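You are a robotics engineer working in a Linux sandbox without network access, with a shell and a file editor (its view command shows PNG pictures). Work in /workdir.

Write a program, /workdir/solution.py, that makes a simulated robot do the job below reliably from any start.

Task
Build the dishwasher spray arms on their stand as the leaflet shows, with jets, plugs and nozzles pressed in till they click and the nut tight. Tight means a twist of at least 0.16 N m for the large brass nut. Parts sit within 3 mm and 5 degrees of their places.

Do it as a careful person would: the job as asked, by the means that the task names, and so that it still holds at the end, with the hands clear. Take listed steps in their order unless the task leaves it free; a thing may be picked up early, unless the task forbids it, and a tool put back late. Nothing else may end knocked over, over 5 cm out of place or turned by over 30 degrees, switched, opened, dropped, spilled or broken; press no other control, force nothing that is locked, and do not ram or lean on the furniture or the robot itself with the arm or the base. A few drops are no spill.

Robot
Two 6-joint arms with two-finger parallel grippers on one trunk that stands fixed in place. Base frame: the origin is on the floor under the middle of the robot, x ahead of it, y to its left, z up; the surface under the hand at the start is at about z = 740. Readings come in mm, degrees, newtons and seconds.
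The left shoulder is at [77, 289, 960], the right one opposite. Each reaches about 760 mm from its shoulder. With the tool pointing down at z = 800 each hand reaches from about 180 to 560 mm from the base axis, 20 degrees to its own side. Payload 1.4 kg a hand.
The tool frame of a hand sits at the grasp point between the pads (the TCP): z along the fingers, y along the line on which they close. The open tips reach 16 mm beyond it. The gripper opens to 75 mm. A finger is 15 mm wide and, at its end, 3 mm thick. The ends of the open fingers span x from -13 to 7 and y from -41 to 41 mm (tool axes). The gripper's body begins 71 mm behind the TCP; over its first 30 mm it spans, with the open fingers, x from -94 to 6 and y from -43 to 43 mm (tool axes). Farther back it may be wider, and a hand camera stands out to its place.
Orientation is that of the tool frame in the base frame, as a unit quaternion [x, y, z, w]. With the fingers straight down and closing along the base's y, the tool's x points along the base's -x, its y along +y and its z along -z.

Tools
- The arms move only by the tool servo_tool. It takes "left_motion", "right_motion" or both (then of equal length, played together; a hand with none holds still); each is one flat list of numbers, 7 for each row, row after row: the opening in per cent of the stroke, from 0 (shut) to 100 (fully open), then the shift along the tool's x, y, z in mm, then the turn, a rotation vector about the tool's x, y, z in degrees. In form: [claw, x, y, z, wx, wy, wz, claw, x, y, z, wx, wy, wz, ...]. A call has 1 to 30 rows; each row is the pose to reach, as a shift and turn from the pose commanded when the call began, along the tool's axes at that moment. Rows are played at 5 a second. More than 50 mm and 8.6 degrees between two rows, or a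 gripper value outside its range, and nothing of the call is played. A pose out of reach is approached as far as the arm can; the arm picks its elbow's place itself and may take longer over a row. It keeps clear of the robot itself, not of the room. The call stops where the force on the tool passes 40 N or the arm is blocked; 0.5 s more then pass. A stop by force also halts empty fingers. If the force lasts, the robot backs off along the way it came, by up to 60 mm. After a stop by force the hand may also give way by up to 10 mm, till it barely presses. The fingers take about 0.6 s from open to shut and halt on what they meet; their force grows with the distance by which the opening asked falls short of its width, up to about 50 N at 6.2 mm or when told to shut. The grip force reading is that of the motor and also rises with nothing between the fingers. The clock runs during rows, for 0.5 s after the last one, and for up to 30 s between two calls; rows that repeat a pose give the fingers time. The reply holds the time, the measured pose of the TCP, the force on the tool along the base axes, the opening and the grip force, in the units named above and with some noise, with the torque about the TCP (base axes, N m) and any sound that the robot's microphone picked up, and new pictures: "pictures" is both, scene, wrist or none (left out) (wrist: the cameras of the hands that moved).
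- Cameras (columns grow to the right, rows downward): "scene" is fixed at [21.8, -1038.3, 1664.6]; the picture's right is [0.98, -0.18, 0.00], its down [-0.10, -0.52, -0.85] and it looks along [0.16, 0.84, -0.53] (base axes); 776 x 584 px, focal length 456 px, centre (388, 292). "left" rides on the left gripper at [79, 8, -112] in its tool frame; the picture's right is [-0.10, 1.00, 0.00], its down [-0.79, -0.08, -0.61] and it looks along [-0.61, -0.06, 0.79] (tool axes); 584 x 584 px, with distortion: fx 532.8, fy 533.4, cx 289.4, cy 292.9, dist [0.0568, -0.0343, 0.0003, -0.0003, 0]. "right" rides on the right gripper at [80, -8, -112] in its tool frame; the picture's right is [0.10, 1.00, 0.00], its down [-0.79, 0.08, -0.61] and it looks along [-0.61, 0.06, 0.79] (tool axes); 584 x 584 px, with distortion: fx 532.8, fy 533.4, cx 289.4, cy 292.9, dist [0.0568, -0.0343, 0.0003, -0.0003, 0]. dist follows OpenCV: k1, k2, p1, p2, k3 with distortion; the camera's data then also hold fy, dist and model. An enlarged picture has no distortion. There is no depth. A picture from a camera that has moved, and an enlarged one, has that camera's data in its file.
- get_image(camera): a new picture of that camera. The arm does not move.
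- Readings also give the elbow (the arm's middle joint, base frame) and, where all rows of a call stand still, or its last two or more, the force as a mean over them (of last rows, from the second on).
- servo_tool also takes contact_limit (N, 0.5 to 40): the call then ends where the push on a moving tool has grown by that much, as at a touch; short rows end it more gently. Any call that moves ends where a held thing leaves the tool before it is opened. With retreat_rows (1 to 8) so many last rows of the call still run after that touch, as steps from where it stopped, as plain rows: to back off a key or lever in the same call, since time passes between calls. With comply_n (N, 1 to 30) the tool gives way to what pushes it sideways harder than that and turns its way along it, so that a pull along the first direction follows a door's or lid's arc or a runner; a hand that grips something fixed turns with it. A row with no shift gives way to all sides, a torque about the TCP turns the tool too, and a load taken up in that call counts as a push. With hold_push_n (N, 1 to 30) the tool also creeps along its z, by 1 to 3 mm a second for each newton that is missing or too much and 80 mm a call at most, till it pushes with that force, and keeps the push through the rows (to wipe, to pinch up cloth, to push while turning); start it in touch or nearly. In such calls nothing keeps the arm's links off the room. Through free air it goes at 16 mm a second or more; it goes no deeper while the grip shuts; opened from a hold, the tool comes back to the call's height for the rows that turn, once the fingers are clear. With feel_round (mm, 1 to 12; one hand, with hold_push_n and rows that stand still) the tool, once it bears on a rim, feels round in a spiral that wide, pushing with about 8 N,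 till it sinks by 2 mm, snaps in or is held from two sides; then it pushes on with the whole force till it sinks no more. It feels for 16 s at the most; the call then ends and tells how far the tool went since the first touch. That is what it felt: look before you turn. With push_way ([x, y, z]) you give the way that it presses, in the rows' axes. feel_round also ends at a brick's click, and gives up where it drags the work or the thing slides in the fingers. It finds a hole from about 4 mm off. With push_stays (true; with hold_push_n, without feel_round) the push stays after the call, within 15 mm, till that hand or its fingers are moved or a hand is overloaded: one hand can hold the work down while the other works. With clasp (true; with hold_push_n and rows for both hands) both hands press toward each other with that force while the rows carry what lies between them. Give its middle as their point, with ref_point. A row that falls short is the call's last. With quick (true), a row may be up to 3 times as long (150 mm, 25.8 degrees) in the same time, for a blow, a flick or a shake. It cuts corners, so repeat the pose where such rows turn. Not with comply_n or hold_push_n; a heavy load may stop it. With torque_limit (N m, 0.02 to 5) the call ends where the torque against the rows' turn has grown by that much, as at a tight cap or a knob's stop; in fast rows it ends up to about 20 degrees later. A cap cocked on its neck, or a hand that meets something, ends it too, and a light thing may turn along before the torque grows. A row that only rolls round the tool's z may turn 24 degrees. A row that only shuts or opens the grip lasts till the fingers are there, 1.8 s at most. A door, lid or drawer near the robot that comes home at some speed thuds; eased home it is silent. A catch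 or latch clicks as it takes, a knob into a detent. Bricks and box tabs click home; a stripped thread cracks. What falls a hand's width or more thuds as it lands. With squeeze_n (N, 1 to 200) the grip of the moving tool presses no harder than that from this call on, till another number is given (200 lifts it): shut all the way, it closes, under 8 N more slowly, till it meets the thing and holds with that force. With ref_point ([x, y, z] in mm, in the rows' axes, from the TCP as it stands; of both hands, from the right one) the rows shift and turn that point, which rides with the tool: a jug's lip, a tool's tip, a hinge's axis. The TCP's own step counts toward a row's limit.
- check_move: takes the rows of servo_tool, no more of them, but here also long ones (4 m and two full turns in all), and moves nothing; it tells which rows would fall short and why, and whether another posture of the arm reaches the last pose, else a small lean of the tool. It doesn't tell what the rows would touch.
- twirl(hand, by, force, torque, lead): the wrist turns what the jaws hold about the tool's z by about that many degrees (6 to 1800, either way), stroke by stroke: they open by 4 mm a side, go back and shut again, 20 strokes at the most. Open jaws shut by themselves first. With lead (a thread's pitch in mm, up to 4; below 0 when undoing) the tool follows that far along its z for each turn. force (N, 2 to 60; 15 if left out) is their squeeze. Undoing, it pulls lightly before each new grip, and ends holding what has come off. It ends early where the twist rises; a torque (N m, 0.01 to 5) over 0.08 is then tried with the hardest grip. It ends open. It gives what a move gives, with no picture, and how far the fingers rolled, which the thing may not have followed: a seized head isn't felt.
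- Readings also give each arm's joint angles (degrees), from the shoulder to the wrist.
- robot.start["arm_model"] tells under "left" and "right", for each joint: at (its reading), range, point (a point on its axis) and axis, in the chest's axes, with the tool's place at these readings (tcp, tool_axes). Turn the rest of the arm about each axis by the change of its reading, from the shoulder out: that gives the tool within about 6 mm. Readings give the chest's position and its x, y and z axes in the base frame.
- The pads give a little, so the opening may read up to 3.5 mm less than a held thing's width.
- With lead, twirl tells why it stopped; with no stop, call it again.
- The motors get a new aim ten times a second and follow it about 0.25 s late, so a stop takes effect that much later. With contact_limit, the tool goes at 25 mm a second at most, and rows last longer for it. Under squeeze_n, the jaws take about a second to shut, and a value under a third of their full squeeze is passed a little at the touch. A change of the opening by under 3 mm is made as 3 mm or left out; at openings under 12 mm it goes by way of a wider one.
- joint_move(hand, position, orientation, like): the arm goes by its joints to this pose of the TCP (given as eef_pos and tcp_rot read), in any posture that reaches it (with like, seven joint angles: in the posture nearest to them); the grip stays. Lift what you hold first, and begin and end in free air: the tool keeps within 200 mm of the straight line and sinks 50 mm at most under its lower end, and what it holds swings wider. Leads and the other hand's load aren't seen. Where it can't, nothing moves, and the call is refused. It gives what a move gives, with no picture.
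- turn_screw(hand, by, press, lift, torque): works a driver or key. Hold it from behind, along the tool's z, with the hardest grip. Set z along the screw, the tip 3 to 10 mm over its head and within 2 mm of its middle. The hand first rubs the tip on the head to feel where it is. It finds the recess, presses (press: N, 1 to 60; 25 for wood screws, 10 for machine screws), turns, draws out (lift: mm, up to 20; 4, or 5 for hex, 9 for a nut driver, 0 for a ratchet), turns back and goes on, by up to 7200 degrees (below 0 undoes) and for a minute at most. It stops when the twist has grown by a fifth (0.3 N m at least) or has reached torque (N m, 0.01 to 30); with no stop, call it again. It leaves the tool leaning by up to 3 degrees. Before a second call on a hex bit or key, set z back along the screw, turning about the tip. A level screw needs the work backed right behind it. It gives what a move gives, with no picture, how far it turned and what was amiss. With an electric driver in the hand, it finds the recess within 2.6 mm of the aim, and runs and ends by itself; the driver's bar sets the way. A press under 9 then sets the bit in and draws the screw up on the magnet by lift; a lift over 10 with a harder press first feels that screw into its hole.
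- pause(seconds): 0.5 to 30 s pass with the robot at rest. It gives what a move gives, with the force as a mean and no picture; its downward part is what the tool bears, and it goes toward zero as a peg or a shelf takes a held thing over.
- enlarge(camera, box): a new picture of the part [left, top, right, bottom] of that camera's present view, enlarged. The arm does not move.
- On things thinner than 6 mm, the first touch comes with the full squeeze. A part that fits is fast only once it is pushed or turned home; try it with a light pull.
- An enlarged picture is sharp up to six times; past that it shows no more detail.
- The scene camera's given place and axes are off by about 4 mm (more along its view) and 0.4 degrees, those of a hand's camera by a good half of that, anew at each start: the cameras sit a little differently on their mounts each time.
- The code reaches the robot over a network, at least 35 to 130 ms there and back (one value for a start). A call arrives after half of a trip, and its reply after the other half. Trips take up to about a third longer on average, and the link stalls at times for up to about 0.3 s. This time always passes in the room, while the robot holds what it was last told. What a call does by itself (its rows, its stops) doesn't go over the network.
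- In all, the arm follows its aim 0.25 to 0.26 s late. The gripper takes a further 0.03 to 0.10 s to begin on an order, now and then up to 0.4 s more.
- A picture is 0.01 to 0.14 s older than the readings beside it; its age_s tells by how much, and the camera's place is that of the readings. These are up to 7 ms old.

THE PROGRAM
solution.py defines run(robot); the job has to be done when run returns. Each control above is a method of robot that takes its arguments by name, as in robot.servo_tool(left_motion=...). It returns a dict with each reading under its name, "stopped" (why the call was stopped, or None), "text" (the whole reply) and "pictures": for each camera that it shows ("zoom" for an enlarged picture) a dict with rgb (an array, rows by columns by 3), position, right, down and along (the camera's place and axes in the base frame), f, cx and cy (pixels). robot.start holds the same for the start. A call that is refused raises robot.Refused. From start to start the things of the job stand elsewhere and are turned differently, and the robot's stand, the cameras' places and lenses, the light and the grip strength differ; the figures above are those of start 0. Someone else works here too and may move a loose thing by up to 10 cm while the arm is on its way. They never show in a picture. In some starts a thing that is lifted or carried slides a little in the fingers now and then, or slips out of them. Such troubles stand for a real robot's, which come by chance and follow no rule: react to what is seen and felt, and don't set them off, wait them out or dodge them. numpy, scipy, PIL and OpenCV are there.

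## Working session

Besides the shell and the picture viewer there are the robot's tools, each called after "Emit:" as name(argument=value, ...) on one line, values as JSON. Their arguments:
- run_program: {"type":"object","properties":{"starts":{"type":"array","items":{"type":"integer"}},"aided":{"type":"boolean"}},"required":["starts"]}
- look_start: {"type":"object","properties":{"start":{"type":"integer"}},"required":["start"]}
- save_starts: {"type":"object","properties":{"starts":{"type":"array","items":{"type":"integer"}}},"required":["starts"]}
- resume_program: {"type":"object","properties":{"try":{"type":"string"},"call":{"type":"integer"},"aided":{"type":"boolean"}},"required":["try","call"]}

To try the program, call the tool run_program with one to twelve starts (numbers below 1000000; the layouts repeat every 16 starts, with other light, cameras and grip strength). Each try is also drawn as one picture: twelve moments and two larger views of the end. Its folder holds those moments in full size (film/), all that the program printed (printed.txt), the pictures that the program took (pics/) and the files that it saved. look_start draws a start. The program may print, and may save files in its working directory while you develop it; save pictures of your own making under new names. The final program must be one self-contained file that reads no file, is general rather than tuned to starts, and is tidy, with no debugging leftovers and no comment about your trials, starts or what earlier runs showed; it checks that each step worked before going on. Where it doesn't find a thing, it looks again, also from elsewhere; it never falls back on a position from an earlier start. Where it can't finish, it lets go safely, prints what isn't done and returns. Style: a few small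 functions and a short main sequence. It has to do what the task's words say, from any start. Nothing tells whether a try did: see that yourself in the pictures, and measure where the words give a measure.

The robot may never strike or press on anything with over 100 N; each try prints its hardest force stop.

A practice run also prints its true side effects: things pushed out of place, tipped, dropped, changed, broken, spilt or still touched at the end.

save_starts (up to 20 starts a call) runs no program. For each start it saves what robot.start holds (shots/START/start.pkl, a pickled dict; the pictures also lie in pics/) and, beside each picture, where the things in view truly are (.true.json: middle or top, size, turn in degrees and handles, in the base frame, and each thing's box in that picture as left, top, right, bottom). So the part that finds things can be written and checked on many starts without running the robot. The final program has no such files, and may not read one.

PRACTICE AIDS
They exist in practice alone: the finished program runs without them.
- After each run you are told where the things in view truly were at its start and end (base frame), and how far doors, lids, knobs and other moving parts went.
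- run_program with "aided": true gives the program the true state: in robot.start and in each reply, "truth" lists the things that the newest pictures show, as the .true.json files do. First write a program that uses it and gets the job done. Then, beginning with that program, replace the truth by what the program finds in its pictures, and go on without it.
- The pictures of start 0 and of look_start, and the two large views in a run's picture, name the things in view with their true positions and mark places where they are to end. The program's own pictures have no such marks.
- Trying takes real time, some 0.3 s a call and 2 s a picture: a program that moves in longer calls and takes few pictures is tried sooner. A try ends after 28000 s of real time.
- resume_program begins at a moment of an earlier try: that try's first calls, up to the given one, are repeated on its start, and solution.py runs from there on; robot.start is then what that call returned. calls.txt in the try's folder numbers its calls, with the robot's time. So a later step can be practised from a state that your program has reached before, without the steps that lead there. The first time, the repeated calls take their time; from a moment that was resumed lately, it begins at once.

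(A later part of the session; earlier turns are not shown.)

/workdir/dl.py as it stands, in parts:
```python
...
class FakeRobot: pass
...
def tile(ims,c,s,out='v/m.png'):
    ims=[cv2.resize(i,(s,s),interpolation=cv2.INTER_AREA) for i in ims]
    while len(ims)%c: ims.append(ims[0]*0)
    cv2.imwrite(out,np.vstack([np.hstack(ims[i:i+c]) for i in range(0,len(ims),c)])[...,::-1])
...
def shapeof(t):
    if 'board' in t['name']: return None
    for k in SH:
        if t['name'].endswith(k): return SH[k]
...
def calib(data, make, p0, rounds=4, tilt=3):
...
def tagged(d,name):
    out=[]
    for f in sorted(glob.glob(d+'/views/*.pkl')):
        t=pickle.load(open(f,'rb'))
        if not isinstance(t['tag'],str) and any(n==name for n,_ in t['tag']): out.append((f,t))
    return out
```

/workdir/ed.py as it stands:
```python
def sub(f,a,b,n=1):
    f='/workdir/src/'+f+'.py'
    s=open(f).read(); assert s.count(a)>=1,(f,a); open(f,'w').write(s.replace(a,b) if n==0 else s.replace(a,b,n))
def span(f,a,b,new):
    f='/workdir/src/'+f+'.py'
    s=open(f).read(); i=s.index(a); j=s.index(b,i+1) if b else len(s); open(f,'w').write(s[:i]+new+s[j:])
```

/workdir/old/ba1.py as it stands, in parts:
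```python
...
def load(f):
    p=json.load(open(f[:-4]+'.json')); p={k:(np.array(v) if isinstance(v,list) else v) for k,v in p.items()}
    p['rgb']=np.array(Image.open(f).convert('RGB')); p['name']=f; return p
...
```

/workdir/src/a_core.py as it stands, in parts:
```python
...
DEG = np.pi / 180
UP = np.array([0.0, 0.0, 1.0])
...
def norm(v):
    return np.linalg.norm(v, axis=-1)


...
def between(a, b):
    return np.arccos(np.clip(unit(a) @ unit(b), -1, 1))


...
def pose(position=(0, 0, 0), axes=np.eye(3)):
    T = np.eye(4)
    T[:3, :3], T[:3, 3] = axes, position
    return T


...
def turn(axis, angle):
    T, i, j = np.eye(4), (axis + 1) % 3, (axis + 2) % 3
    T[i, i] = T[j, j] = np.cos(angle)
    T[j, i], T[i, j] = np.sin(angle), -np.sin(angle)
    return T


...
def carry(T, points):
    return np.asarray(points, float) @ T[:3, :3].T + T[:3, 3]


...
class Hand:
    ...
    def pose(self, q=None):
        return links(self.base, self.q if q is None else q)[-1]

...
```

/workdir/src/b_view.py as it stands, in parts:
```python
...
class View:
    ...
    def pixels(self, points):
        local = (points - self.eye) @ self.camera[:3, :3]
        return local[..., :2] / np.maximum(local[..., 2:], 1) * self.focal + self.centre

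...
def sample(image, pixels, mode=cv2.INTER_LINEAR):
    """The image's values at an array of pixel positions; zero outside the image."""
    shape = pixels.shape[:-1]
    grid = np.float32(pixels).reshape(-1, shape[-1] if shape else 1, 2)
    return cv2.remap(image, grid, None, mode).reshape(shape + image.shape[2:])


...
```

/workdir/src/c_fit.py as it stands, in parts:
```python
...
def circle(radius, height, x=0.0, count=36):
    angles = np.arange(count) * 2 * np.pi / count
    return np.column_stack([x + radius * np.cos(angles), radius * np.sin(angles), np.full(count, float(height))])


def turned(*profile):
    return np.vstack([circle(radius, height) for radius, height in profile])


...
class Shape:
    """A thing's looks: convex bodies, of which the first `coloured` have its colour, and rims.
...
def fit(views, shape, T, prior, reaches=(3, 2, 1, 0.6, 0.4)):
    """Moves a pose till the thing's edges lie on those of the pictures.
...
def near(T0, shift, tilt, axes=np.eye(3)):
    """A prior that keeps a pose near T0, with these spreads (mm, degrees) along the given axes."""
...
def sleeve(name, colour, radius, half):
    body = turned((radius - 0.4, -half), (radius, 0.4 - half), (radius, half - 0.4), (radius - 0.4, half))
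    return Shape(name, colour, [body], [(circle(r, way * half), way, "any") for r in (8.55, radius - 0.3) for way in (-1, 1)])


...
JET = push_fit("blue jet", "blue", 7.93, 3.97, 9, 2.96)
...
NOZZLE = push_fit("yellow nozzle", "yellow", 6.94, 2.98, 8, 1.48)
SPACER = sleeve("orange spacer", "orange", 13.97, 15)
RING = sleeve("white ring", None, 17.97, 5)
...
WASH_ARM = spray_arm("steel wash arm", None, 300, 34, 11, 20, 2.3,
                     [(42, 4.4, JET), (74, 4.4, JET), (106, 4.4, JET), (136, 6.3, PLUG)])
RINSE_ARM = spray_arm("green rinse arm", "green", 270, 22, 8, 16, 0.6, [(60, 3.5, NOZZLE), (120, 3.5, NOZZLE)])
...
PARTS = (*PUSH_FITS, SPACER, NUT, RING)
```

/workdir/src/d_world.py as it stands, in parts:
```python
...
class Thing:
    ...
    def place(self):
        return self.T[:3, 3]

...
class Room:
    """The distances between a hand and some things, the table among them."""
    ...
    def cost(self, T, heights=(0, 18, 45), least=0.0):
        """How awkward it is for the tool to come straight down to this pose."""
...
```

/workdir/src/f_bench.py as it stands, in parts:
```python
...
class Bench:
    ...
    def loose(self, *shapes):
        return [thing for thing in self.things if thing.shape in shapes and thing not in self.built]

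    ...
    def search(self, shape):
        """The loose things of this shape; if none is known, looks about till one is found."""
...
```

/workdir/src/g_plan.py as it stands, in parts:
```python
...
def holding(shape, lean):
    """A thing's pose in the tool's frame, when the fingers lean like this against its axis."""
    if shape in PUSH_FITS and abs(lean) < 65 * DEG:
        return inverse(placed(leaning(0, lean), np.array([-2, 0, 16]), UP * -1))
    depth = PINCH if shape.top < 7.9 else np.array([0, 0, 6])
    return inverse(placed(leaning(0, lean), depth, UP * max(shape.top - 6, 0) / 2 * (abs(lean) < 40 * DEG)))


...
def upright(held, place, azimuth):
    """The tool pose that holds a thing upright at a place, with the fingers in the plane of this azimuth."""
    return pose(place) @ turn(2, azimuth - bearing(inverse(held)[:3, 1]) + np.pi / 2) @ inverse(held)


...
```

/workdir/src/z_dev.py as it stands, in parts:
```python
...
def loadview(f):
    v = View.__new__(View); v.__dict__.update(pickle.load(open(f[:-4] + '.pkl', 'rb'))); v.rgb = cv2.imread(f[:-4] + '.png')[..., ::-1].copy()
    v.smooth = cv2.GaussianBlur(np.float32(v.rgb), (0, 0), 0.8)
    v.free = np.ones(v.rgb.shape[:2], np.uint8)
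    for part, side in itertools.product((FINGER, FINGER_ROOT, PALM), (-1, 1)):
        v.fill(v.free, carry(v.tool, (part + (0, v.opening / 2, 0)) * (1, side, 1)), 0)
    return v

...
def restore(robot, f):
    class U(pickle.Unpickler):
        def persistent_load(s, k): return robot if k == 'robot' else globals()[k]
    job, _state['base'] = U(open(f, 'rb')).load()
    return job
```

```bash
cd /workdir; cat > t2.py <<'E'
exec(open('dl.py').read())
b,_=restore(FakeRobot(),'runs/036_start40/cp_02.pkl')
st=b.stand; print(st.place,[h.offsets/DEG for h in b.hands])
for t in b.loose(WASH_ARM,RINSE_ARM): b.things.remove(t)
P0=st.place.copy()
for dx in (0,-38):
  st.T=pose(P0+(dx,0,0))
  for shp,z,part,hs in ((WASH_ARM,61,JET,(42,74)),(RINSE_ARM,110,NOZZLE,(60,))):
    arm=Thing(shp,pose(st.place+UP*z)); b.things.append(arm)
    for x in hs:
      for h in b.hands:
        row=[]
        for ang in range(90,271,15):
            arm.T=pose(arm.place)@turn(2,ang*DEG)
            room=Room(b.things,h,part.width+4); best=(9,0)
            for az in range(0,360,10):
                c=room.cost(upright(holding(part,-46*DEG),carry(arm.T,(x,0,shp.top-4+6)),(az+ang)*DEG),(0,14,32))
                if c<best[0]: best=(c,az)
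            row.append('%.1f/%d'%best)
        print(dx,shp.name[:5],x,h.name[0],' '.join(row))
    b.things.remove(arm)
E
timeout 300 python t2.py
```

```text
[656.6  105.04 740.01] [array([ 0.25,  0.59, -0.13,  0.08, -0.09, -4.54]), array([-0.39,  0.54,  0.42, -0.68,  2.18, -1.47])]
0 steel 42 l 9.0/0 9.0/0 9.0/0 1.1/330 1.2/310 9.0/0 0.9/280 9.0/0 1.4/250 9.0/0 9.0/0 9.0/0 9.0/0
0 steel 42 r 9.0/0 9.0/0 9.0/0 9.0/0 9.0/0 9.0/0 9.0/0 9.0/0 9.0/0 9.0/0 9.0/0 9.0/0 9.0/0
0 steel 74 l 9.0/0 9.0/0 1.2/110 0.7/330 0.5/310 0.5/290 0.6/280 0.6/260 1.8/10 1.6/230 9.0/0 9.0/0 9.0/0
0 steel 74 r 9.0/0 9.0/0 9.0/0 9.0/0 9.0/0 9.0/0 9.0/0 9.0/0 9.0/0 9.0/0 9.0/0 9.0/0 9.0/0
0 green 60 l 9.0/0 9.0/0 9.0/0 0.8/330 0.8/310 1.2/60 0.7/280 9.0/0 9.0/0 9.0/0 9.0/0 9.0/0 9.0/0
0 green 60 r 9.0/0 9.0/0 9.0/0 9.0/0 9.0/0 9.0/0 9.0/0 9.0/0 9.0/0 9.0/0 9.0/0 9.0/0 9.0/0
-38 steel 42 l 1.5/10 0.8/0 0.8/340 0.6/320 0.5/310 0.4/290 0.6/280 0.5/260 0.9/250 9.0/0 9.0/0 9.0/0 9.0/0
-38 steel 42 r 9.0/0 9.0/0 9.0/0 9.0/0 9.0/0 9.0/0 9.0/0 9.0/0 9.0/0 9.0/0 9.0/0 9.0/0 9.0/0
-38 steel 74 l 1.0/20 0.6/0 0.5/340 0.4/320 0.4/300 0.3/290 0.3/270 0.5/260 0.4/240 0.7/230 9.0/0 9.0/0 9.0/0
-38 steel 74 r 9.0/0 9.0/0 9.0/0 9.0/0 9.0/0 9.0/0 9.0/0 9.0/0 9.0/0 9.0/0 9.0/0 9.0/0 9.0/0
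-38 green 60 l 2.2/140 0.6/0 0.6/340 0.6/320 0.5/310 0.4/290 0.5/270 0.5/260 0.7/240 0.7/230 9.0/0 9.0/0 9.0/0
-38 green 60 r 9.0/0 9.0/0 9.0/0 9.0/0 9.0/0 9.0/0 9.0/0 9.0/0 9.0/0 9.0/0 9.0/0 9.0/0 9.0/0
```

```bash
cd /workdir; cat > sv.py <<'E'
exec(open('/workdir/dl.py').read())
def truths(d):
    L=pickle.load(open(d+'/log.pkl','rb')); n=int(re.search(r'CHECKPOINT 02 call (\d+)',open(d+'/notes.txt').read())[1]); out=[]
    for _,_,o in L[:n]:
        for t in o.get('truth',[]):
            if t['centre'][2]>700 and all(norm(np.array(t['centre'])-u['centre'])>3 or u['name']!=t['name'] for u in out): out.append(t)
    return out
if __name__=='__main__':
  for d in sorted(glob.glob('runs/%s*'%sys.argv[1])):
    try: b,_=restore(FakeRobot(),d+'/cp_02.pkl')
    except Exception as e: print(d,open(d+'/notes.txt').read()[-500:]); continue
    tr_=[t for t in truths(d) if shapeof(t)]; P=b.loose(*PARTS); errs=[]; bad=[]
    for t in tr_:
        m=[p for p in P if norm(carry(p.T,UP*(p.shape.top+p.shape.bottom)/2)-t['centre'])<9]
        if not m: bad.append(('miss',t['name'],t['centre'],t['tilt'])); continue
        p=m[0]; P.remove(p); e=carry(p.T,UP*(p.shape.top+p.shape.bottom)/2)-t['centre']; errs.append(e); tilt=between(p.T[:3,2],UP)/DEG
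        if p.shape is not shapeof(t) or min(abs(tilt-t['tilt']),abs(180-tilt-t['tilt']) if p.shape in (RING,SPACER) else 99)>6: bad.append(('wrong',t['name'],t['centre'],t['tilt'],p.shape.name,round(tilt)))
    sc=sorted(float(l.split()[-1]) for l in open(d+'/notes.txt').read().split('CHECKPOINT 02')[0].split('\n') if 'identify' in l)
    print(d[5:],len(tr_),len(errs),'max',abs(np.array(errs)).max(0).round(1),bad,'extra',[(p.shape.name,p.place.round()) for p in P],[x for x in sc if 0.3<x<0.6])
E
python sv.py 036; grep -h "identify white" runs/036_start42/notes.txt | head -12;  grep -h "identify yel\|identify bra\|identify ora" runs/036_start45/notes.txt | head -20
```

```text
036_start40 16 16 max [2.9 2.5 0.8] [] extra [] []
036_start41 13 13 max [2.6 5.1 6.1] [] extra [('yellow nozzle', array([ 489., -269.,  755.])), ('yellow nozzle', array([ 471., -396.,  755.])), ('brass nut', array([ 483., -314.,  755.]))] [0.31, 0.51, 0.57]
036_start42 16 15 max [2.  2.3 0.9] [('miss', 'white bearing ring', [357.0, -323.0, 745.0], 0)] extra [] [0.44]
036_start43 16 16 max [2.4 5.1 5.6] [] extra [] [0.42, 0.55, 0.57]
036_start44 13 13 max [1.7 3.2 1. ] [] extra [('brass nut', array([ 423., -271.,  755.])), ('yellow nozzle', array([ 382., -433.,  747.])), ('yellow nozzle', array([ 337., -237.,  747.]))] [0.53, 0.57]
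036_start45 14 13 max [2.8 3.  6.3] [('miss', 'yellow rinse nozzle', [335.0, -356.0, 747.0], 90)] extra [('yellow nozzle', array([ 368., -431.,  747.])), ('brass nut', array([ 336., -298.,  748.]))] [0.48, 0.48]
036_start46 16 16 max [2.3 0.8 0.7] [] extra [] []
036_start47 16 16 max [2.8 2.4 1.1] [] extra [] [0.55, 0.56, 0.59]
[42 205s] identify white ring [ 358.53 -322.53  743.76] [0.02 0.04 1.  ] 0.44
[53 245s] identify white ring [ 518.3  -324.63  744.37] [0.   0.01 1.  ] 0.6
[59 259s] identify white ring [407.52 -56.1  747.26] [ 0.15 -0.23  0.96] 0.16
[129 424s] identify white ring [406.09 -55.38 752.14] [ 0.02 -0.26  0.96] 0.14
[33 150s] identify yellow nozzle [ 508.74 -203.96  755.19] [-0.15  0.99 -0.  ] 0.84
[40 171s] identify yellow nozzle [ 368.67 -428.75  749.12] [-0.7   0.72  0.01] 0.75
[41 184s] identify orange spacer [ 312.84 -414.12  758.76] [-0.02 -0.02 -1.  ] 0.61
[42 196s] identify yellow nozzle [ 334.91 -343.35  762.9 ] [-0.44  0.89  0.1 ] 0.48
[43 207s] identify brass nut [ 335.95 -297.9   749.63] [ 0.02 -0.01  1.  ] 0.69
[44 215s] identify yellow nozzle [ 308.06 -238.43  750.38] [-0.85 -0.53  0.01] 0.78
```

```bash
cd /workdir; python - <<'E'
exec(open('dl.py').read())
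ims=[]
for d,calls in (('036_start42',(42,53,59)),('036_start45',(42,41)),('036_start43',None),('036_start41',None)):
    d='runs/'+d
    if calls is None: calls=[int(re.match(r'\[(\d+)',l)[1]) for l in open(d+'/notes.txt').read().split('CHECKPOINT 02')[0].split('\n') if 'identify' in l and .3<float(l.split()[-1])<.6]
    for f in sorted(glob.glob(d+'/views/*.jpg')):
        t=pickle.load(open(f[:-4]+'.pkl','rb'))
        if t['call'] in calls: ims.append(cv2.imread(f)[...,::-1]); print(f,t['call'])
tile(ims[:12],4,450)
E
```

```text
runs/036_start42/views/009.jpg 42
runs/036_start42/views/017.jpg 53
runs/036_start42/views/020.jpg 59
runs/036_start45/views/007.jpg 41
runs/036_start45/views/008.jpg 42
runs/036_start43/views/021.jpg 59
runs/036_start43/views/024.jpg 63
runs/036_start43/views/027.jpg 67
runs/036_start41/views/004.jpg 36
runs/036_start41/views/017.jpg 52
runs/036_start41/views/025.jpg 62
```

View /workdir/v/m.png

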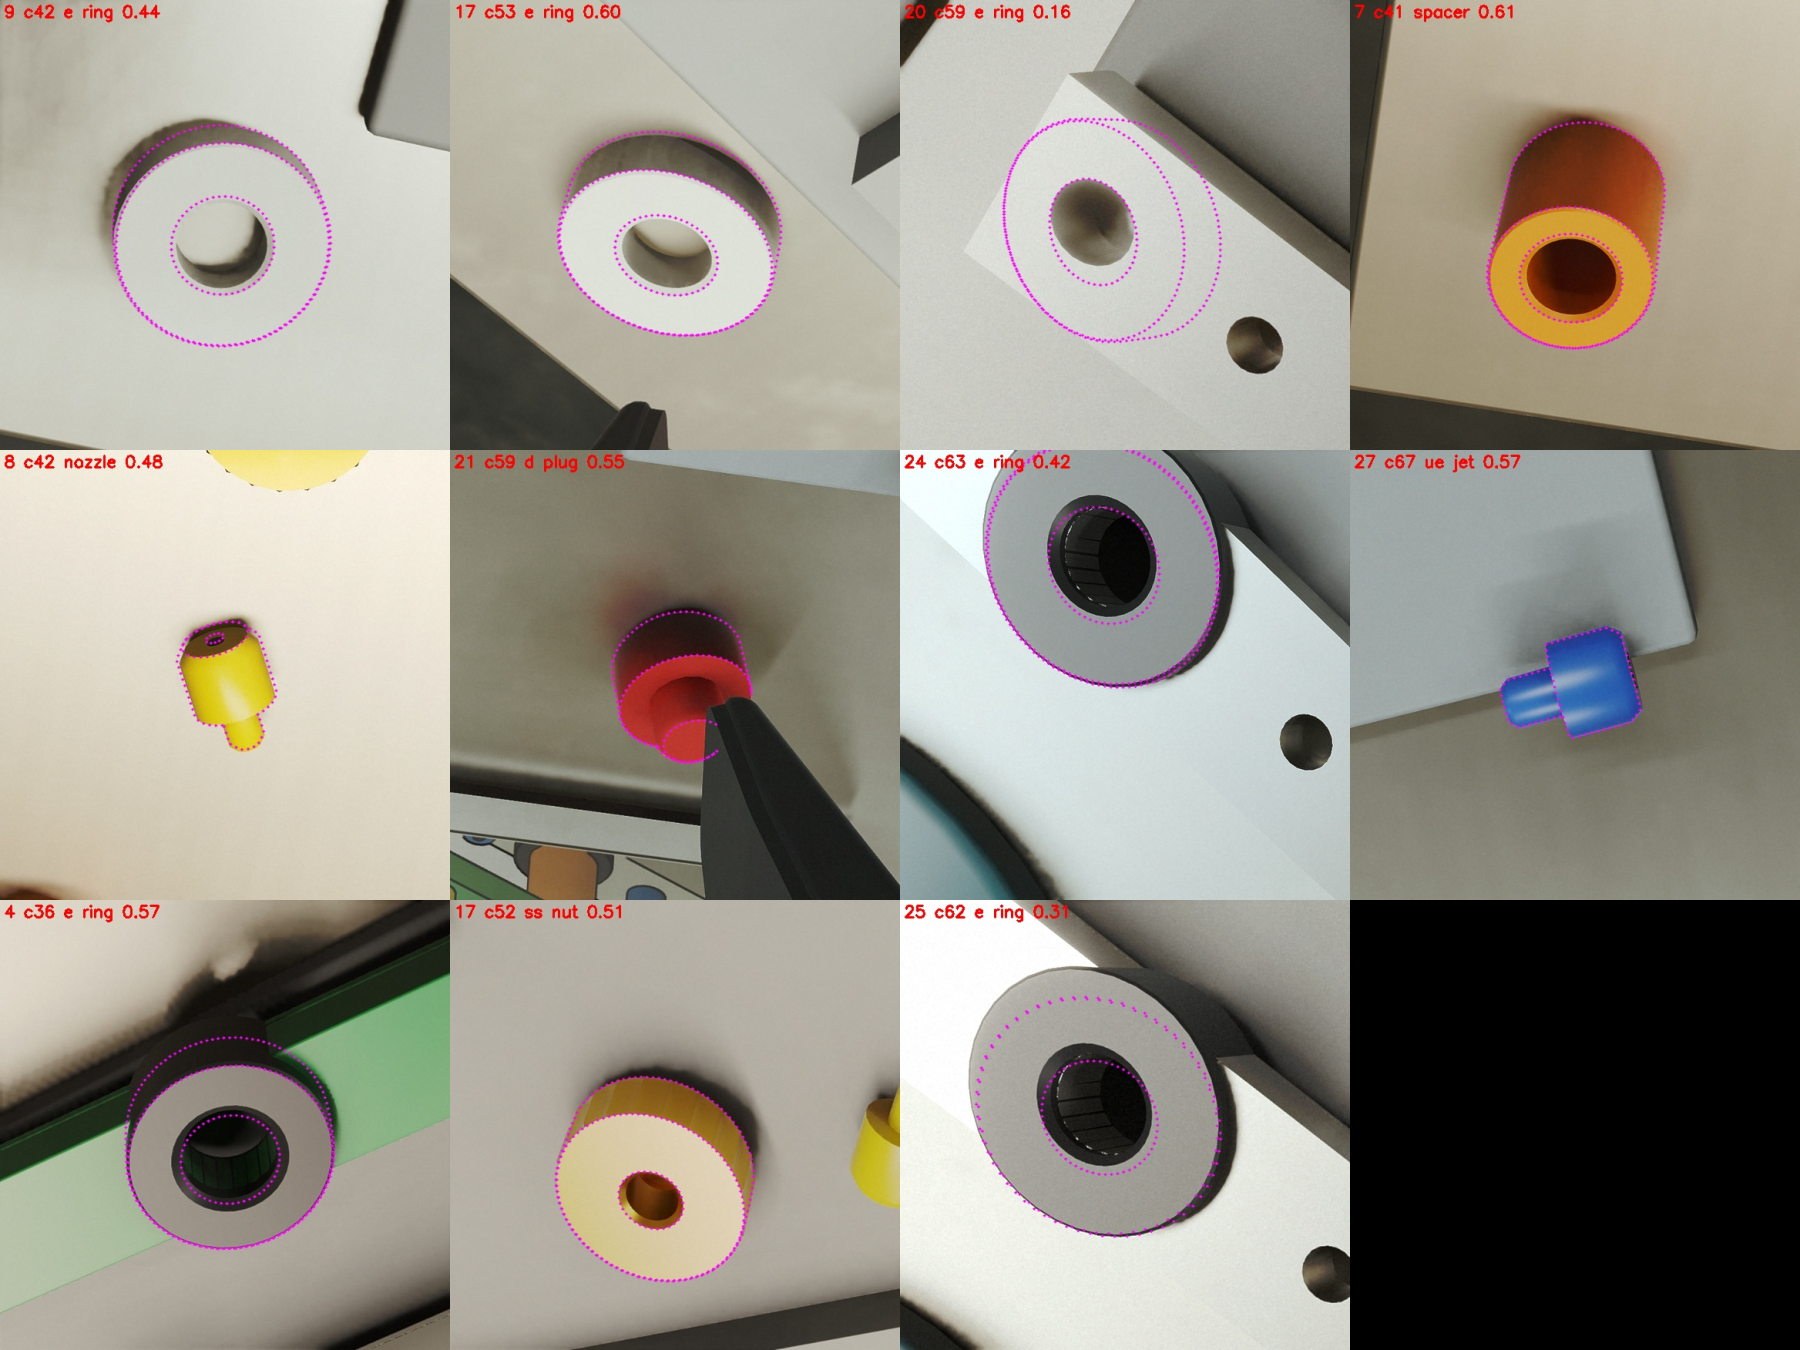

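```bash
cd /workdir; python - <<'E'
from ed import *
sub('c_fit','''    return Shape(name, colour, [body], [(circle(r, way * half), way, "any") for r in (8.55, radius - 0.3) for way in (-1, 1)])''','''    rims = [(circle(r, way * z), way, "any") for r, z in ((7.5, half - 1), (radius - 0.3, half)) for way in (-1, 1)]
    return Shape(name, colour, [body], rims)''')
E
cat > t2.py <<'E'
exec(open('dl.py').read())
def mk(p):
    body = turned((17.57, -5), (17.97, -4.6), (17.97, 4.6), (17.57, 5))
    return Shape('r',None,[body],[(circle(r, way * z), way, "any") for r, z in ((7.5+p[0], 4+p[1]), (17.67, 5)) for way in (-1, 1)])
data=[]
for d in sorted(glob.glob('runs/036*')):
    for f,t in tagged(d,'white ring'):
        if len(t['tag'])==1:
            v=loadview(f); T=t['tag'][0][1]
            if T[2,3]>770: continue
            T2,sc=fit([v],RING,T,near(T,(3,3,3),(3,3,3)),(1,.6,.4))
            px=lambda r,z: np.median(sample(v.smooth,v.pixels(carry(T2,circle(r,z*np.sign(T2[2,2]))))).mean(1))
            print(f[9:],T2[:3,3].round(),round(sc,2),round(px(8.05,4.5)/px(13,5),2))
            if sc>.5: data.append((v,T2))
calib(data,mk,[0,0],rounds=3)
E
python t2.py
```

```text
start40/views/004.pkl [ 415. -170.  747.] 0.67 0.94
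start40/views/011.pkl [ 591. -305.  754.] 0.67 0.94
start40/views/020.pkl [485.  50. 771.] 0.22 0.23
start40/views/034.pkl [ 414. -171.  745.] 0.65 0.99
start41/views/004.pkl [335. -33. 729.] 0.6 0.21
start41/views/005.pkl [398. -65. 760.] 0.31 0.52
start41/views/007.pkl [ 325. -320.  746.] 0.76 0.95
start41/views/008.pkl [ 428. -469.  747.] 0.67 0.99
start41/views/034.pkl [ 428. -472.  747.] 0.82 0.9
start42/views/009.pkl [ 358. -322.  744.] 0.44 0.97
start42/views/017.pkl [ 518. -325.  744.] 0.63 0.97
start42/views/020.pkl [408. -57. 746.] 0.16 0.98
start42/views/033.pkl [ 519. -324.  743.] 0.83 0.81
start42/views/043.pkl [407. -56. 751.] 0.15 0.99
start43/views/003.pkl [340. -61. 771.] 0.32 0.54
start43/views/009.pkl [ 338. -196.  754.] 0.12 0.98
start43/views/013.pkl [ 269. -356.  743.] 0.64 0.95
start43/views/014.pkl [ 271. -460.  748.] 0.65 0.98
start43/views/023.pkl [344.  77. 743.] 0.17 1.01
start43/views/029.pkl [355. 192. 752.] 0.15 1.0
start43/views/030.pkl [412. 178. 753.] 0.09 1.0
start43/views/036.pkl [ 271. -460.  747.] 0.64 0.97
start43/views/043.pkl [347.  81. 755.] 0.14 0.99
start43/views/048.pkl [348.  82. 753.] 0.12 0.99
start43/views/051.pkl [348.  82. 753.] 0.14 1.0
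start43/views/052.pkl [294.  42. 752.] 0.1 0.98
start44/views/002.pkl [ 496. -218.  752.] 0.87 0.94
start44/views/005.pkl [ 399. -174.  747.] 0.12 0.98
start44/views/010.pkl [ 321. -335.  748.] 0.63 0.95
start44/views/023.pkl [350. -31. 729.] 0.6 0.24
start44/views/024.pkl [403. -31. 758.] 0.3 0.44
start44/views/033.pkl [ 321. -335.  747.] 0.78 0.82
start45/views/004.pkl [ 398. -150.  743.] 0.15 0.99
start45/views/012.pkl [ 526. -423.  748.] 0.73 0.93
start45/views/015.pkl [ 440. -292.  755.] 0.67 0.96
start45/views/020.pkl [533. 235. 750.] 0.17 1.01
start45/views/031.pkl [ 439. -294.  753.] 0.88 0.81
start46/views/005.pkl [359. -96. 744.] 0.13 0.99
start46/views/006.pkl [ 409. -161.  752.] 0.68 0.94
start46/views/010.pkl [ 279. -365.  745.] 0.66 0.97
start46/views/028.pkl [332. 343. 747.] 0.16 0.94
start46/views/032.pkl [ 409. -159.  755.] 0.08 1.0
start46/views/033.pkl [ 279. -366.  746.] 0.67 0.93
start47/views/004.pkl [ 401. -139.  747.] 0.14 0.99
start47/views/009.pkl [ 333. -332.  747.] 0.56 0.96
start47/views/011.pkl [ 331. -334.  750.] 0.68 0.95
start47/views/012.pkl [ 530. -448.  749.] 0.6 0.95
start47/views/021.pkl [528. 243. 746.] 0.17 1.02
start47/views/033.pkl [ 531. -449.  746.] 0.65 0.9
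[-0.05  0.28] +- [0.01 0.02] [0.66 0.75 0.67 0.58 0.74 0.69 0.8  0.71 0.8  0.62 0.67 0.64 0.78 0.63 0.58 0.74 0.75 0.77 0.85 0.67 0.63 0.69 0.58 0.65 0.6  0.67]
```

```bash
cd /workdir && wc -l src/*.py && cat mk.sh && cat src/x0.py && cat ed.py && cat src/a_core.py
```

```text
   367 src/a_core.py
   153 src/b_view.py
   278 src/c_fit.py
   126 src/d_world.py
    98 src/e_find.py
   203 src/f_bench.py
   160 src/g_plan.py
   120 src/h_handle.py
   349 src/i_build.py
    42 src/w_main.py
     1 src/x0.py
     8 src/x1.py
    20 src/x2.py
    76 src/z_dev.py
  2001 total
#!/bin/bash
cd /workdir; cat src/[a-w]_*.py src/z_dev.py $(for x in "$@"; do echo src/$x.py; done) > solution.py; python -m py_compile solution.py
LIMIT, RESUME, LAST = 1500, None, 6
def sub(f,a,b,n=1):
    f='/workdir/src/'+f+'.py'
    s=open(f).read(); assert s.count(a)>=1,(f,a); open(f,'w').write(s.replace(a,b) if n==0 else s.replace(a,b,n))
def span(f,a,b,new):
    f='/workdir/src/'+f+'.py'
    s=open(f).read(); i=s.index(a); j=s.index(b,i+1) if b else len(s); open(f,'w').write(s[:i]+new+s[j:])
"""Builds the dishwasher spray arms on their stand, in the order of the leaflet.

Lengths are in mm, angles in radians, and poses are 4 x 4 matrices in the base frame.
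"""
import collections
import contextlib
import itertools

import cv2
import numpy as np
from scipy.spatial.transform import Rotation

cv2.setNumThreads(1)

DEG = np.pi / 180
UP = np.array([0.0, 0.0, 1.0])
TABLE = 740.0


class Trouble(Exception):
    """A step did not work out."""


class Stopped(Trouble):
    """The robot ended a move early."""


# ---------------------------------------------------------------- geometry

def norm(v):
    return np.linalg.norm(v, axis=-1)


def unit(v):
    v = np.asarray(v, float)
    return v / np.maximum(norm(v), 1e-9)[..., None]


def flat(v):
    return np.array([v[0], v[1], 0.0])


def heading(angle):
    return np.array([np.cos(angle), np.sin(angle), 0.0])


def bearing(v):
    return np.arctan2(v[1], v[0])


def between(a, b):
    return np.arccos(np.clip(unit(a) @ unit(b), -1, 1))


def half_turn(angle):
    """The smallest turn that does the same to a bar."""
    return (angle + np.pi / 2) % np.pi - np.pi / 2


def pose(position=(0, 0, 0), axes=np.eye(3)):
    T = np.eye(4)
    T[:3, :3], T[:3, 3] = axes, position
    return T


def up(T, height):
    return pose(UP * height) @ T


def turn(axis, angle):
    T, i, j = np.eye(4), (axis + 1) % 3, (axis + 2) % 3
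    T[i, i] = T[j, j] = np.cos(angle)
    T[j, i], T[i, j] = np.sin(angle), -np.sin(angle)
    return T


def twist(v):
    return pose(v[:3], cv2.Rodrigues(np.array(v[3:6], float))[0])


def rotvec(T):
    return Rotation.from_matrix(T[:3, :3]).as_rotvec()


def inverse(T):
    return pose(-T[:3, :3].T @ T[:3, 3], T[:3, :3].T)


def carry(T, points):
    return np.asarray(points, float) @ T[:3, :3].T + T[:3, 3]


def frame(position, z, x=(1, 0.01, 0.02)):
    """The pose with this z axis, and with its x axis as near to x as can be."""
    z = unit(z)
    y = unit(np.cross(z, x))
    return pose(position, np.column_stack([np.cross(y, z), y, z]))


def leaning(azimuth, lean, side=0.0):
    """Tool axes for fingers that point down and lean out toward the azimuth, camera behind."""
    return turn(2, azimuth) @ turn(0, side) @ turn(1, np.pi - lean)


def placed(axes, point, target):
    """The tool pose with these axes that brings a point of the tool to the target."""
    return pose(target - axes[:3, :3] @ point, axes[:3, :3])


def cheapest(way):
    return way[0]


def solve_squares(errors, x, outlier, rounds=5):
    """Least squares that give little weight to errors beyond `outlier`."""
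    for _ in range(rounds):
        now = errors(x)
        weights = (1 + (now / outlier) ** 2) ** -0.5
        J = np.array([errors(x + nudge) - now for nudge in np.eye(len(x)) * 1e-4]).T / 1e-4
        x = x - np.linalg.lstsq(J * weights[:, None], now * weights, rcond=None)[0]
    errors(x)
    return x


# ---------------------------------------------------------------- the arms

JOINT_AXES = (2, 1, 1, 1, 2, 0)
LINKS = (pose((20, 0, 0)), pose((0, 0, 264)), pose((245, 0, 60)), pose((74, 0, 0)), pose(),
         pose((166.3, 0, -44)) @ turn(1, np.pi / 2))
LIMITS = np.array([[-110, -60, -50, -82, -80, -113], [110, 100, 76, 82, 80, 113]]) * DEG
STIFFNESS = np.array([80, 80, 80, 10, 10, 10]) * 1000.0     # N mm per radian
SAG = np.array([0, 0.1, 0, 0.39, 0.42, 0.09]) * DEG / 100   # unread bending for each mm of the hand's lever
PLAY = np.array([0.195, 0.085, 0.035, 0.14, 0.19, 0.09]) * DEG
TIP = np.array([7.0, 0.0, 13.7])                            # corner of the shut fingertips
STROKE = 75.0


def links(base, q):
    """The frames of the six joints and of the tool."""
    frames = [pose(base)]
    for axis, angle, link in zip(JOINT_AXES, q, LINKS):
        frames.append(frames[-1] @ turn(axis, angle) @ link)
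    return frames


def joints_for(base, T):
    """The joint angles that give this tool pose; None where it is too far away."""
    wrist = carry(T, (-44, 0, -166.3)) - base
    yaw = bearing(wrist)
    R = turn(2, -yaw) @ T
    side, pitch = np.arcsin(np.clip(R[1, 2], -1, 1)), np.arctan2(-R[2, 2], R[0, 2])
    rest = (turn(1, pitch) @ turn(2, side)).T @ R
    r, z = norm(wrist[:2]) - 20 - 74 * np.cos(pitch), wrist[2] + 74 * np.sin(pitch)
    upper, fore = 264, np.hypot(245, 60)
    cosine = (r * r + z * z - upper ** 2 - fore ** 2) / (2 * upper * fore)
    if abs(cosine) > 1:
        return None
    bend = np.arccos(cosine)
    shoulder = np.arctan2(r, z) - np.arctan2(fore * np.sin(bend), upper + fore * cosine)
    elbow = bend - np.arctan2(245, 60)
    return np.array([yaw, shoulder, elbow, pitch - shoulder - elbow, side, np.arctan2(rest[2, 1], rest[1, 1])])


def camera_pose(picture):
    return frame(picture["position"], picture["along"], picture["right"])


class Hand:
    """One arm, steered joint by joint, so that the joints' friction can be made up for."""

    def __init__(self, robot, name):
        self.robot, self.name, self.side = robot, name, 1 if name == "left" else -1
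        model = robot.start["arm_model"][name]
        chest = np.array(robot.start["chest position"]) * UP
        self.origin = self.base = flat(model["point"][0]) + chest.round(-1)
        axes = np.array(model["tool_axes"])
        tool = frame(np.array(model["tcp"]) + self.base * UP, axes[2], axes[0])
        self.given_mount = inverse(tool) @ camera_pose(robot.start["pictures"][name])
        self.mount, self.lens = self.given_mount, robot.start["pictures"][name]
        self.offsets = np.zeros(6)          # true joint angles less their readings
        self.slack = np.zeros(6)            # where each joint lies in its play, from -1 to 1
        self.friction = np.ones((2, 6))     # learnt factors on the dead bands, backward and forward
        self.gap, self.squeeze, self.sounds, self.load = STROKE, 200, "", None
        self.read = None
        self.take(robot.start)
        self.aim, self.sent = self.read.copy(), self.pose(self.read)

    def take(self, reply):
        a = np.array(reply[self.name + "_joint angles"]) * DEG
        q = np.array([-self.side * a[0], a[1], a[3] - np.pi / 2, a[4],
                      self.side * (a[5] - np.pi / 2), -self.side * a[6]])
        miss = reply[self.name + "_eef_pos"] - links(self.origin, q)[-1][:3, 3]
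        J = self.jacobian(q)[:3]
        read = q + J.T @ np.linalg.solve(J @ J.T + 5000 * np.eye(3), miss)
        if self.read is not None:
            self.slack = np.clip(self.slack - (read - self.read) / PLAY, -1, 1)
        self.read, self.opening, self.reply = read, reply[self.name + "_opening"], reply

    def bend(self, read, slack):
        """What the hand's weight and the gears' play add to the joints' readings."""
        levers = -self.jacobian(read, (-35, 0, -105))[2]
        loaded = np.tanh(levers / 23) * (0, 0, 0, 0.8, 0.8, 0.8)
        return SAG * levers + PLAY * (loaded + (1 - abs(loaded)) * slack)

    @property
    def q(self):
        return self.read + self.offsets + self.bend(self.read, self.slack)

    def pose(self, q=None):
        return links(self.base, self.q if q is None else q)[-1]

    def where(self, point):
        return carry(self.pose(), point)

    def jacobian(self, q, point=(0, 0, 0)):
        frames = np.array(links(self.base, q))
        axes = frames[np.arange(6), :3, JOINT_AXES]
        return np.vstack([np.cross(axes, carry(frames[6], point) - frames[:6, :3, 3]).T, axes.T])

    def solve(self, T, margin=0.0):
        q = joints_for(self.base, T)
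        return q if q is not None and self.leeway(q).min() >= margin else None

    def leeway(self, q):
        return np.minimum(q - self.offsets - LIMITS[0], LIMITS[1] - q + self.offsets)

    def strain(self, q):
        """Grows as the joints near their limits and as the arm stretches out."""
        return np.sum(np.exp(-self.leeway(q) / (7 * DEG))) + np.exp((q[2] + 55 * DEG) / (-7 * DEG))

    def band(self, q, ways):
        """How far the aim has to lead each joint before it moves the given way."""
        reach = norm((links(self.base, q)[3][:3, 3] - self.base)[:2])
        width = np.array([0.33, 0.25 + 0.0036 * reach, 0.95, 1.2, 1.0, 0.75]) * DEG
        return ways * width * np.where(ways > 0, self.friction[1], self.friction[0])

    def play(self, aims, **limits):
        """Sends the motors along these aims (as joint readings), raised so that they bear the load."""
        aims, weight = list(aims), self.load.shape.weight if self.load else 0
        while aims:
            origin, rows = inverse(self.sent), [np.zeros(6)]
            while aims and len(rows) <= 30 and norm(rows[-1][3:]) < 160:
                for share in 0.8 ** np.arange(30):
                    aim = self.aim + (aims[0] - self.aim) * share
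                    self.sent = self.pose(aim + self.jacobian(aim)[2] * weight / STIFFNESS)
                    row = np.r_[(origin @ self.sent)[:3, 3], rotvec(origin @ self.sent) / DEG]
                    if norm((row - rows[-1])[:3]) < 46 and norm((row - rows[-1])[3:]) < 8.2:
                        break
                rows.append(row)
                self.aim = aims.pop(0) if share == 1 else aim
            motion = [float(x) for row in rows[1:] for x in (self.gap / STROKE * 100, *row)]
            self.take(self.robot.servo_tool(**{self.name + "_motion": motion}, squeeze_n=self.squeeze, **limits))
            self.sounds += str(self.reply.get("heard", ""))
            if self.reply["stopped"]:
                self.aim, self.sent = self.read.copy(), self.pose(self.read)
                raise Stopped(f"the {self.name} arm was {self.reply['stopped']}")

    def follow(self, path, **limits):
        """Moves along a list of true joint angles, with the aim led by the friction."""
        if any(q is None for q in path):
            raise Trouble(f"the {self.name} arm cannot reach that far")
        before, slack, ways, aims = self.q, self.slack, np.zeros(6), []
        for start, end in zip([before] + list(path), path):
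            ways = np.where(abs(end - start) > 0.06 * DEG, np.sign(end - start), ways)
            slack = np.clip(slack - (end - start) / (0.2 * DEG), -1, 1)
            aims.append(end - self.offsets - self.bend(end - self.offsets, slack) + 0.9 * self.band(end, ways))
        self.play(aims + aims[-1:], **limits)
        self.slack = np.where(np.ptp([before, *path], axis=0) > 1.5 * DEG, slack, self.slack)
        if len(path) > 2:
            lag = (self.aim - self.read) / (self.band(self.q, ways) + 1e-9)
            for j in np.nonzero((ways * (path[-1] - path[max(-5, -len(path))]) > 1.5 * DEG) & (abs(lag - 1) < 0.6))[0]:
                self.friction[int(ways[j] > 0), j] *= 1 + 0.15 * (lag[j] - 1)

    def sweep(self, goal, start=None, pace=40):
        """A path that is straight in the joints and eases out at its end."""
        start = self.q if start is None else start
        speeds = self.jacobian((start + goal) / 2) @ (goal - start)
        count = int(max(norm(speeds[:3]) / pace, norm(speeds[3:]) / (7 * DEG))) + 1
        shares = [*np.arange(1, count) / count, 1 - 0.4 / count, 1 - 0.1 / count, 1]
        return [start + (goal - start) * share for share in shares]

    def glide(self, T, pace=12):
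        """Moves the tool straight to this pose."""
        begin = self.pose()
        step, spin = T[:3, 3] - begin[:3, 3], rotvec(inverse(begin) @ T)
        count = int(max(norm(step) / pace, norm(spin) / (5 * DEG))) + 2
        self.follow([self.solve(pose(step * share) @ begin @ twist([0, 0, 0, *spin * share]), -3 * DEG)
                     for share in np.arange(1, count + 1) / count])

    def slide(self, shift):
        self.glide(pose(shift) @ self.pose())

    def withdraw(self):
        """Draws the fingers up and back, as far as the arm's reach allows."""
        back = -self.pose()[:3, 2]
        for distance, way in itertools.product((45, 25), unit([UP + back, UP, back, UP - heading(self.q[0])])):
            if self.solve(pose(way * distance) @ self.pose(), -2 * DEG) is not None:
                return self.slide(way * distance)

    def grip(self, gap, squeeze=None, rows=5):
        self.gap, self.squeeze = min(gap, STROKE), squeeze or self.squeeze
        self.play([self.read.copy()] * rows)

    def arc(self, point):
        """The way in which a point of the tool sinks when only the shoulder turns."""
        return unit(self.jacobian(self.q, point)[:3, 1])

    def settle(self, T, point, within=0.5, free=None, slack=2.0, angle=1.5 * DEG, tries=10):
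        """Creeps till a point of the tool is where T puts it, moving as few joints as will do.

        Along the direction `free` the point may be off by `slack`. Gives the distance that is left.
        """
        weights = np.diag([1.0] * 3 + [0.6 * within / angle] * 3)
        if free is not None:
            weights[:3, :3] -= (1 - 0.7 * within / slack) * np.outer(free, free)
        choices = np.array(list(itertools.product((0, 1), repeat=6))[1:])
        pushing = np.zeros(6)
        for attempt in range(tries + 1):
            now = self.pose()
            miss = weights @ np.r_[carry(T, point) - carry(now, point), rotvec(T @ inverse(now))]
            if max(norm(miss[:3]), 0.6 * norm(miss[3:])) < within or attempt == tries:
                return norm(miss[:3])
            J = weights @ self.jacobian(self.q, point)
            masked = J * choices[:, None, :]
            steps = np.linalg.pinv(masked) @ miss * choices
            scatter = (norm(J.T) * np.where(pushing, 0.07, 0.12) * DEG) ** 2
            step = steps[np.argmin(norm(miss - steps @ J.T) ** 2 + choices @ scatter)]
            ways, before = np.sign(step), self.read
            step += self.bend(before, self.slack) - self.bend(before, np.where(ways, -ways, self.slack))
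            fresh = before + 0.8 * (step + self.band(self.q, ways))
            onward = self.aim + ways * np.maximum(0.8 * abs(step), 0.09 * DEG)
            lead = np.where(ways == pushing, onward, fresh) - before
            resting = np.clip(self.aim - before, *(self.band(self.q, np.full(6, s * 0.4)) for s in (-1, 1)))
            bound = abs(step) + 1.7 * abs(self.band(self.q, ways))
            self.play([before + np.where(ways == 0, resting, np.clip(lead, -bound, bound))])
            pushing = ways

    def sink(self, point, depth):
        """Lowers a point of the tool by the shoulder alone, with a force of a few newtons at most."""
        start, lever = self.read, -self.jacobian(self.q, point)[2, 1]
        shoulder = np.eye(6)[1]
        lead = self.band(self.q, shoulder)
        self.play([start + lead * 0.8] + [start + lead + shoulder * depth / lever * s for s in (0.4, 0.7, 1, 1)])

    def push(self, point, force, travel=1.0, rows=4):
        """Presses with this force at a point of the tool, which may move on by `travel`."""
        J = self.jacobian(self.q, point)
        step = np.linalg.solve(J, np.r_[unit(force), 0, 0, 0])
        lead = self.band(self.q, np.clip(step / (0.03 * DEG), -1, 1)) * 0.7 + step * travel
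        goal = self.read + lead + J[:3].T @ force / STIFFNESS
        self.play([self.aim + (goal - self.aim) * min(1, (i + 1) / rows) for i in range(rows + 1)])

    def picture(self, box=None):
        if box is None:
            return View(self, self.robot.get_image(camera=self.name)["pictures"][self.name])
        return View(self, self.robot.enlarge(camera=self.name, box=[int(x) for x in box])["pictures"]["zoom"])

    def close_up(self, points):
        """An enlarged picture that shows these points."""
        local = carry(inverse(self.pose() @ self.mount), points)
        pixels = local[:, :2] / np.maximum(local[:, 2:], 1) * self.lens["f"] + (self.lens["cx"], self.lens["cy"])
        size = self.lens["rgb"].shape[0]
        half = np.clip(np.ptp(pixels, axis=0).max() / 2, size / 11, size / 2 - 1)
        middle = np.clip((pixels.min(0) + pixels.max(0)) / 2, half, size - half)
        return self.picture([*(middle - half), *(middle + half)])
```

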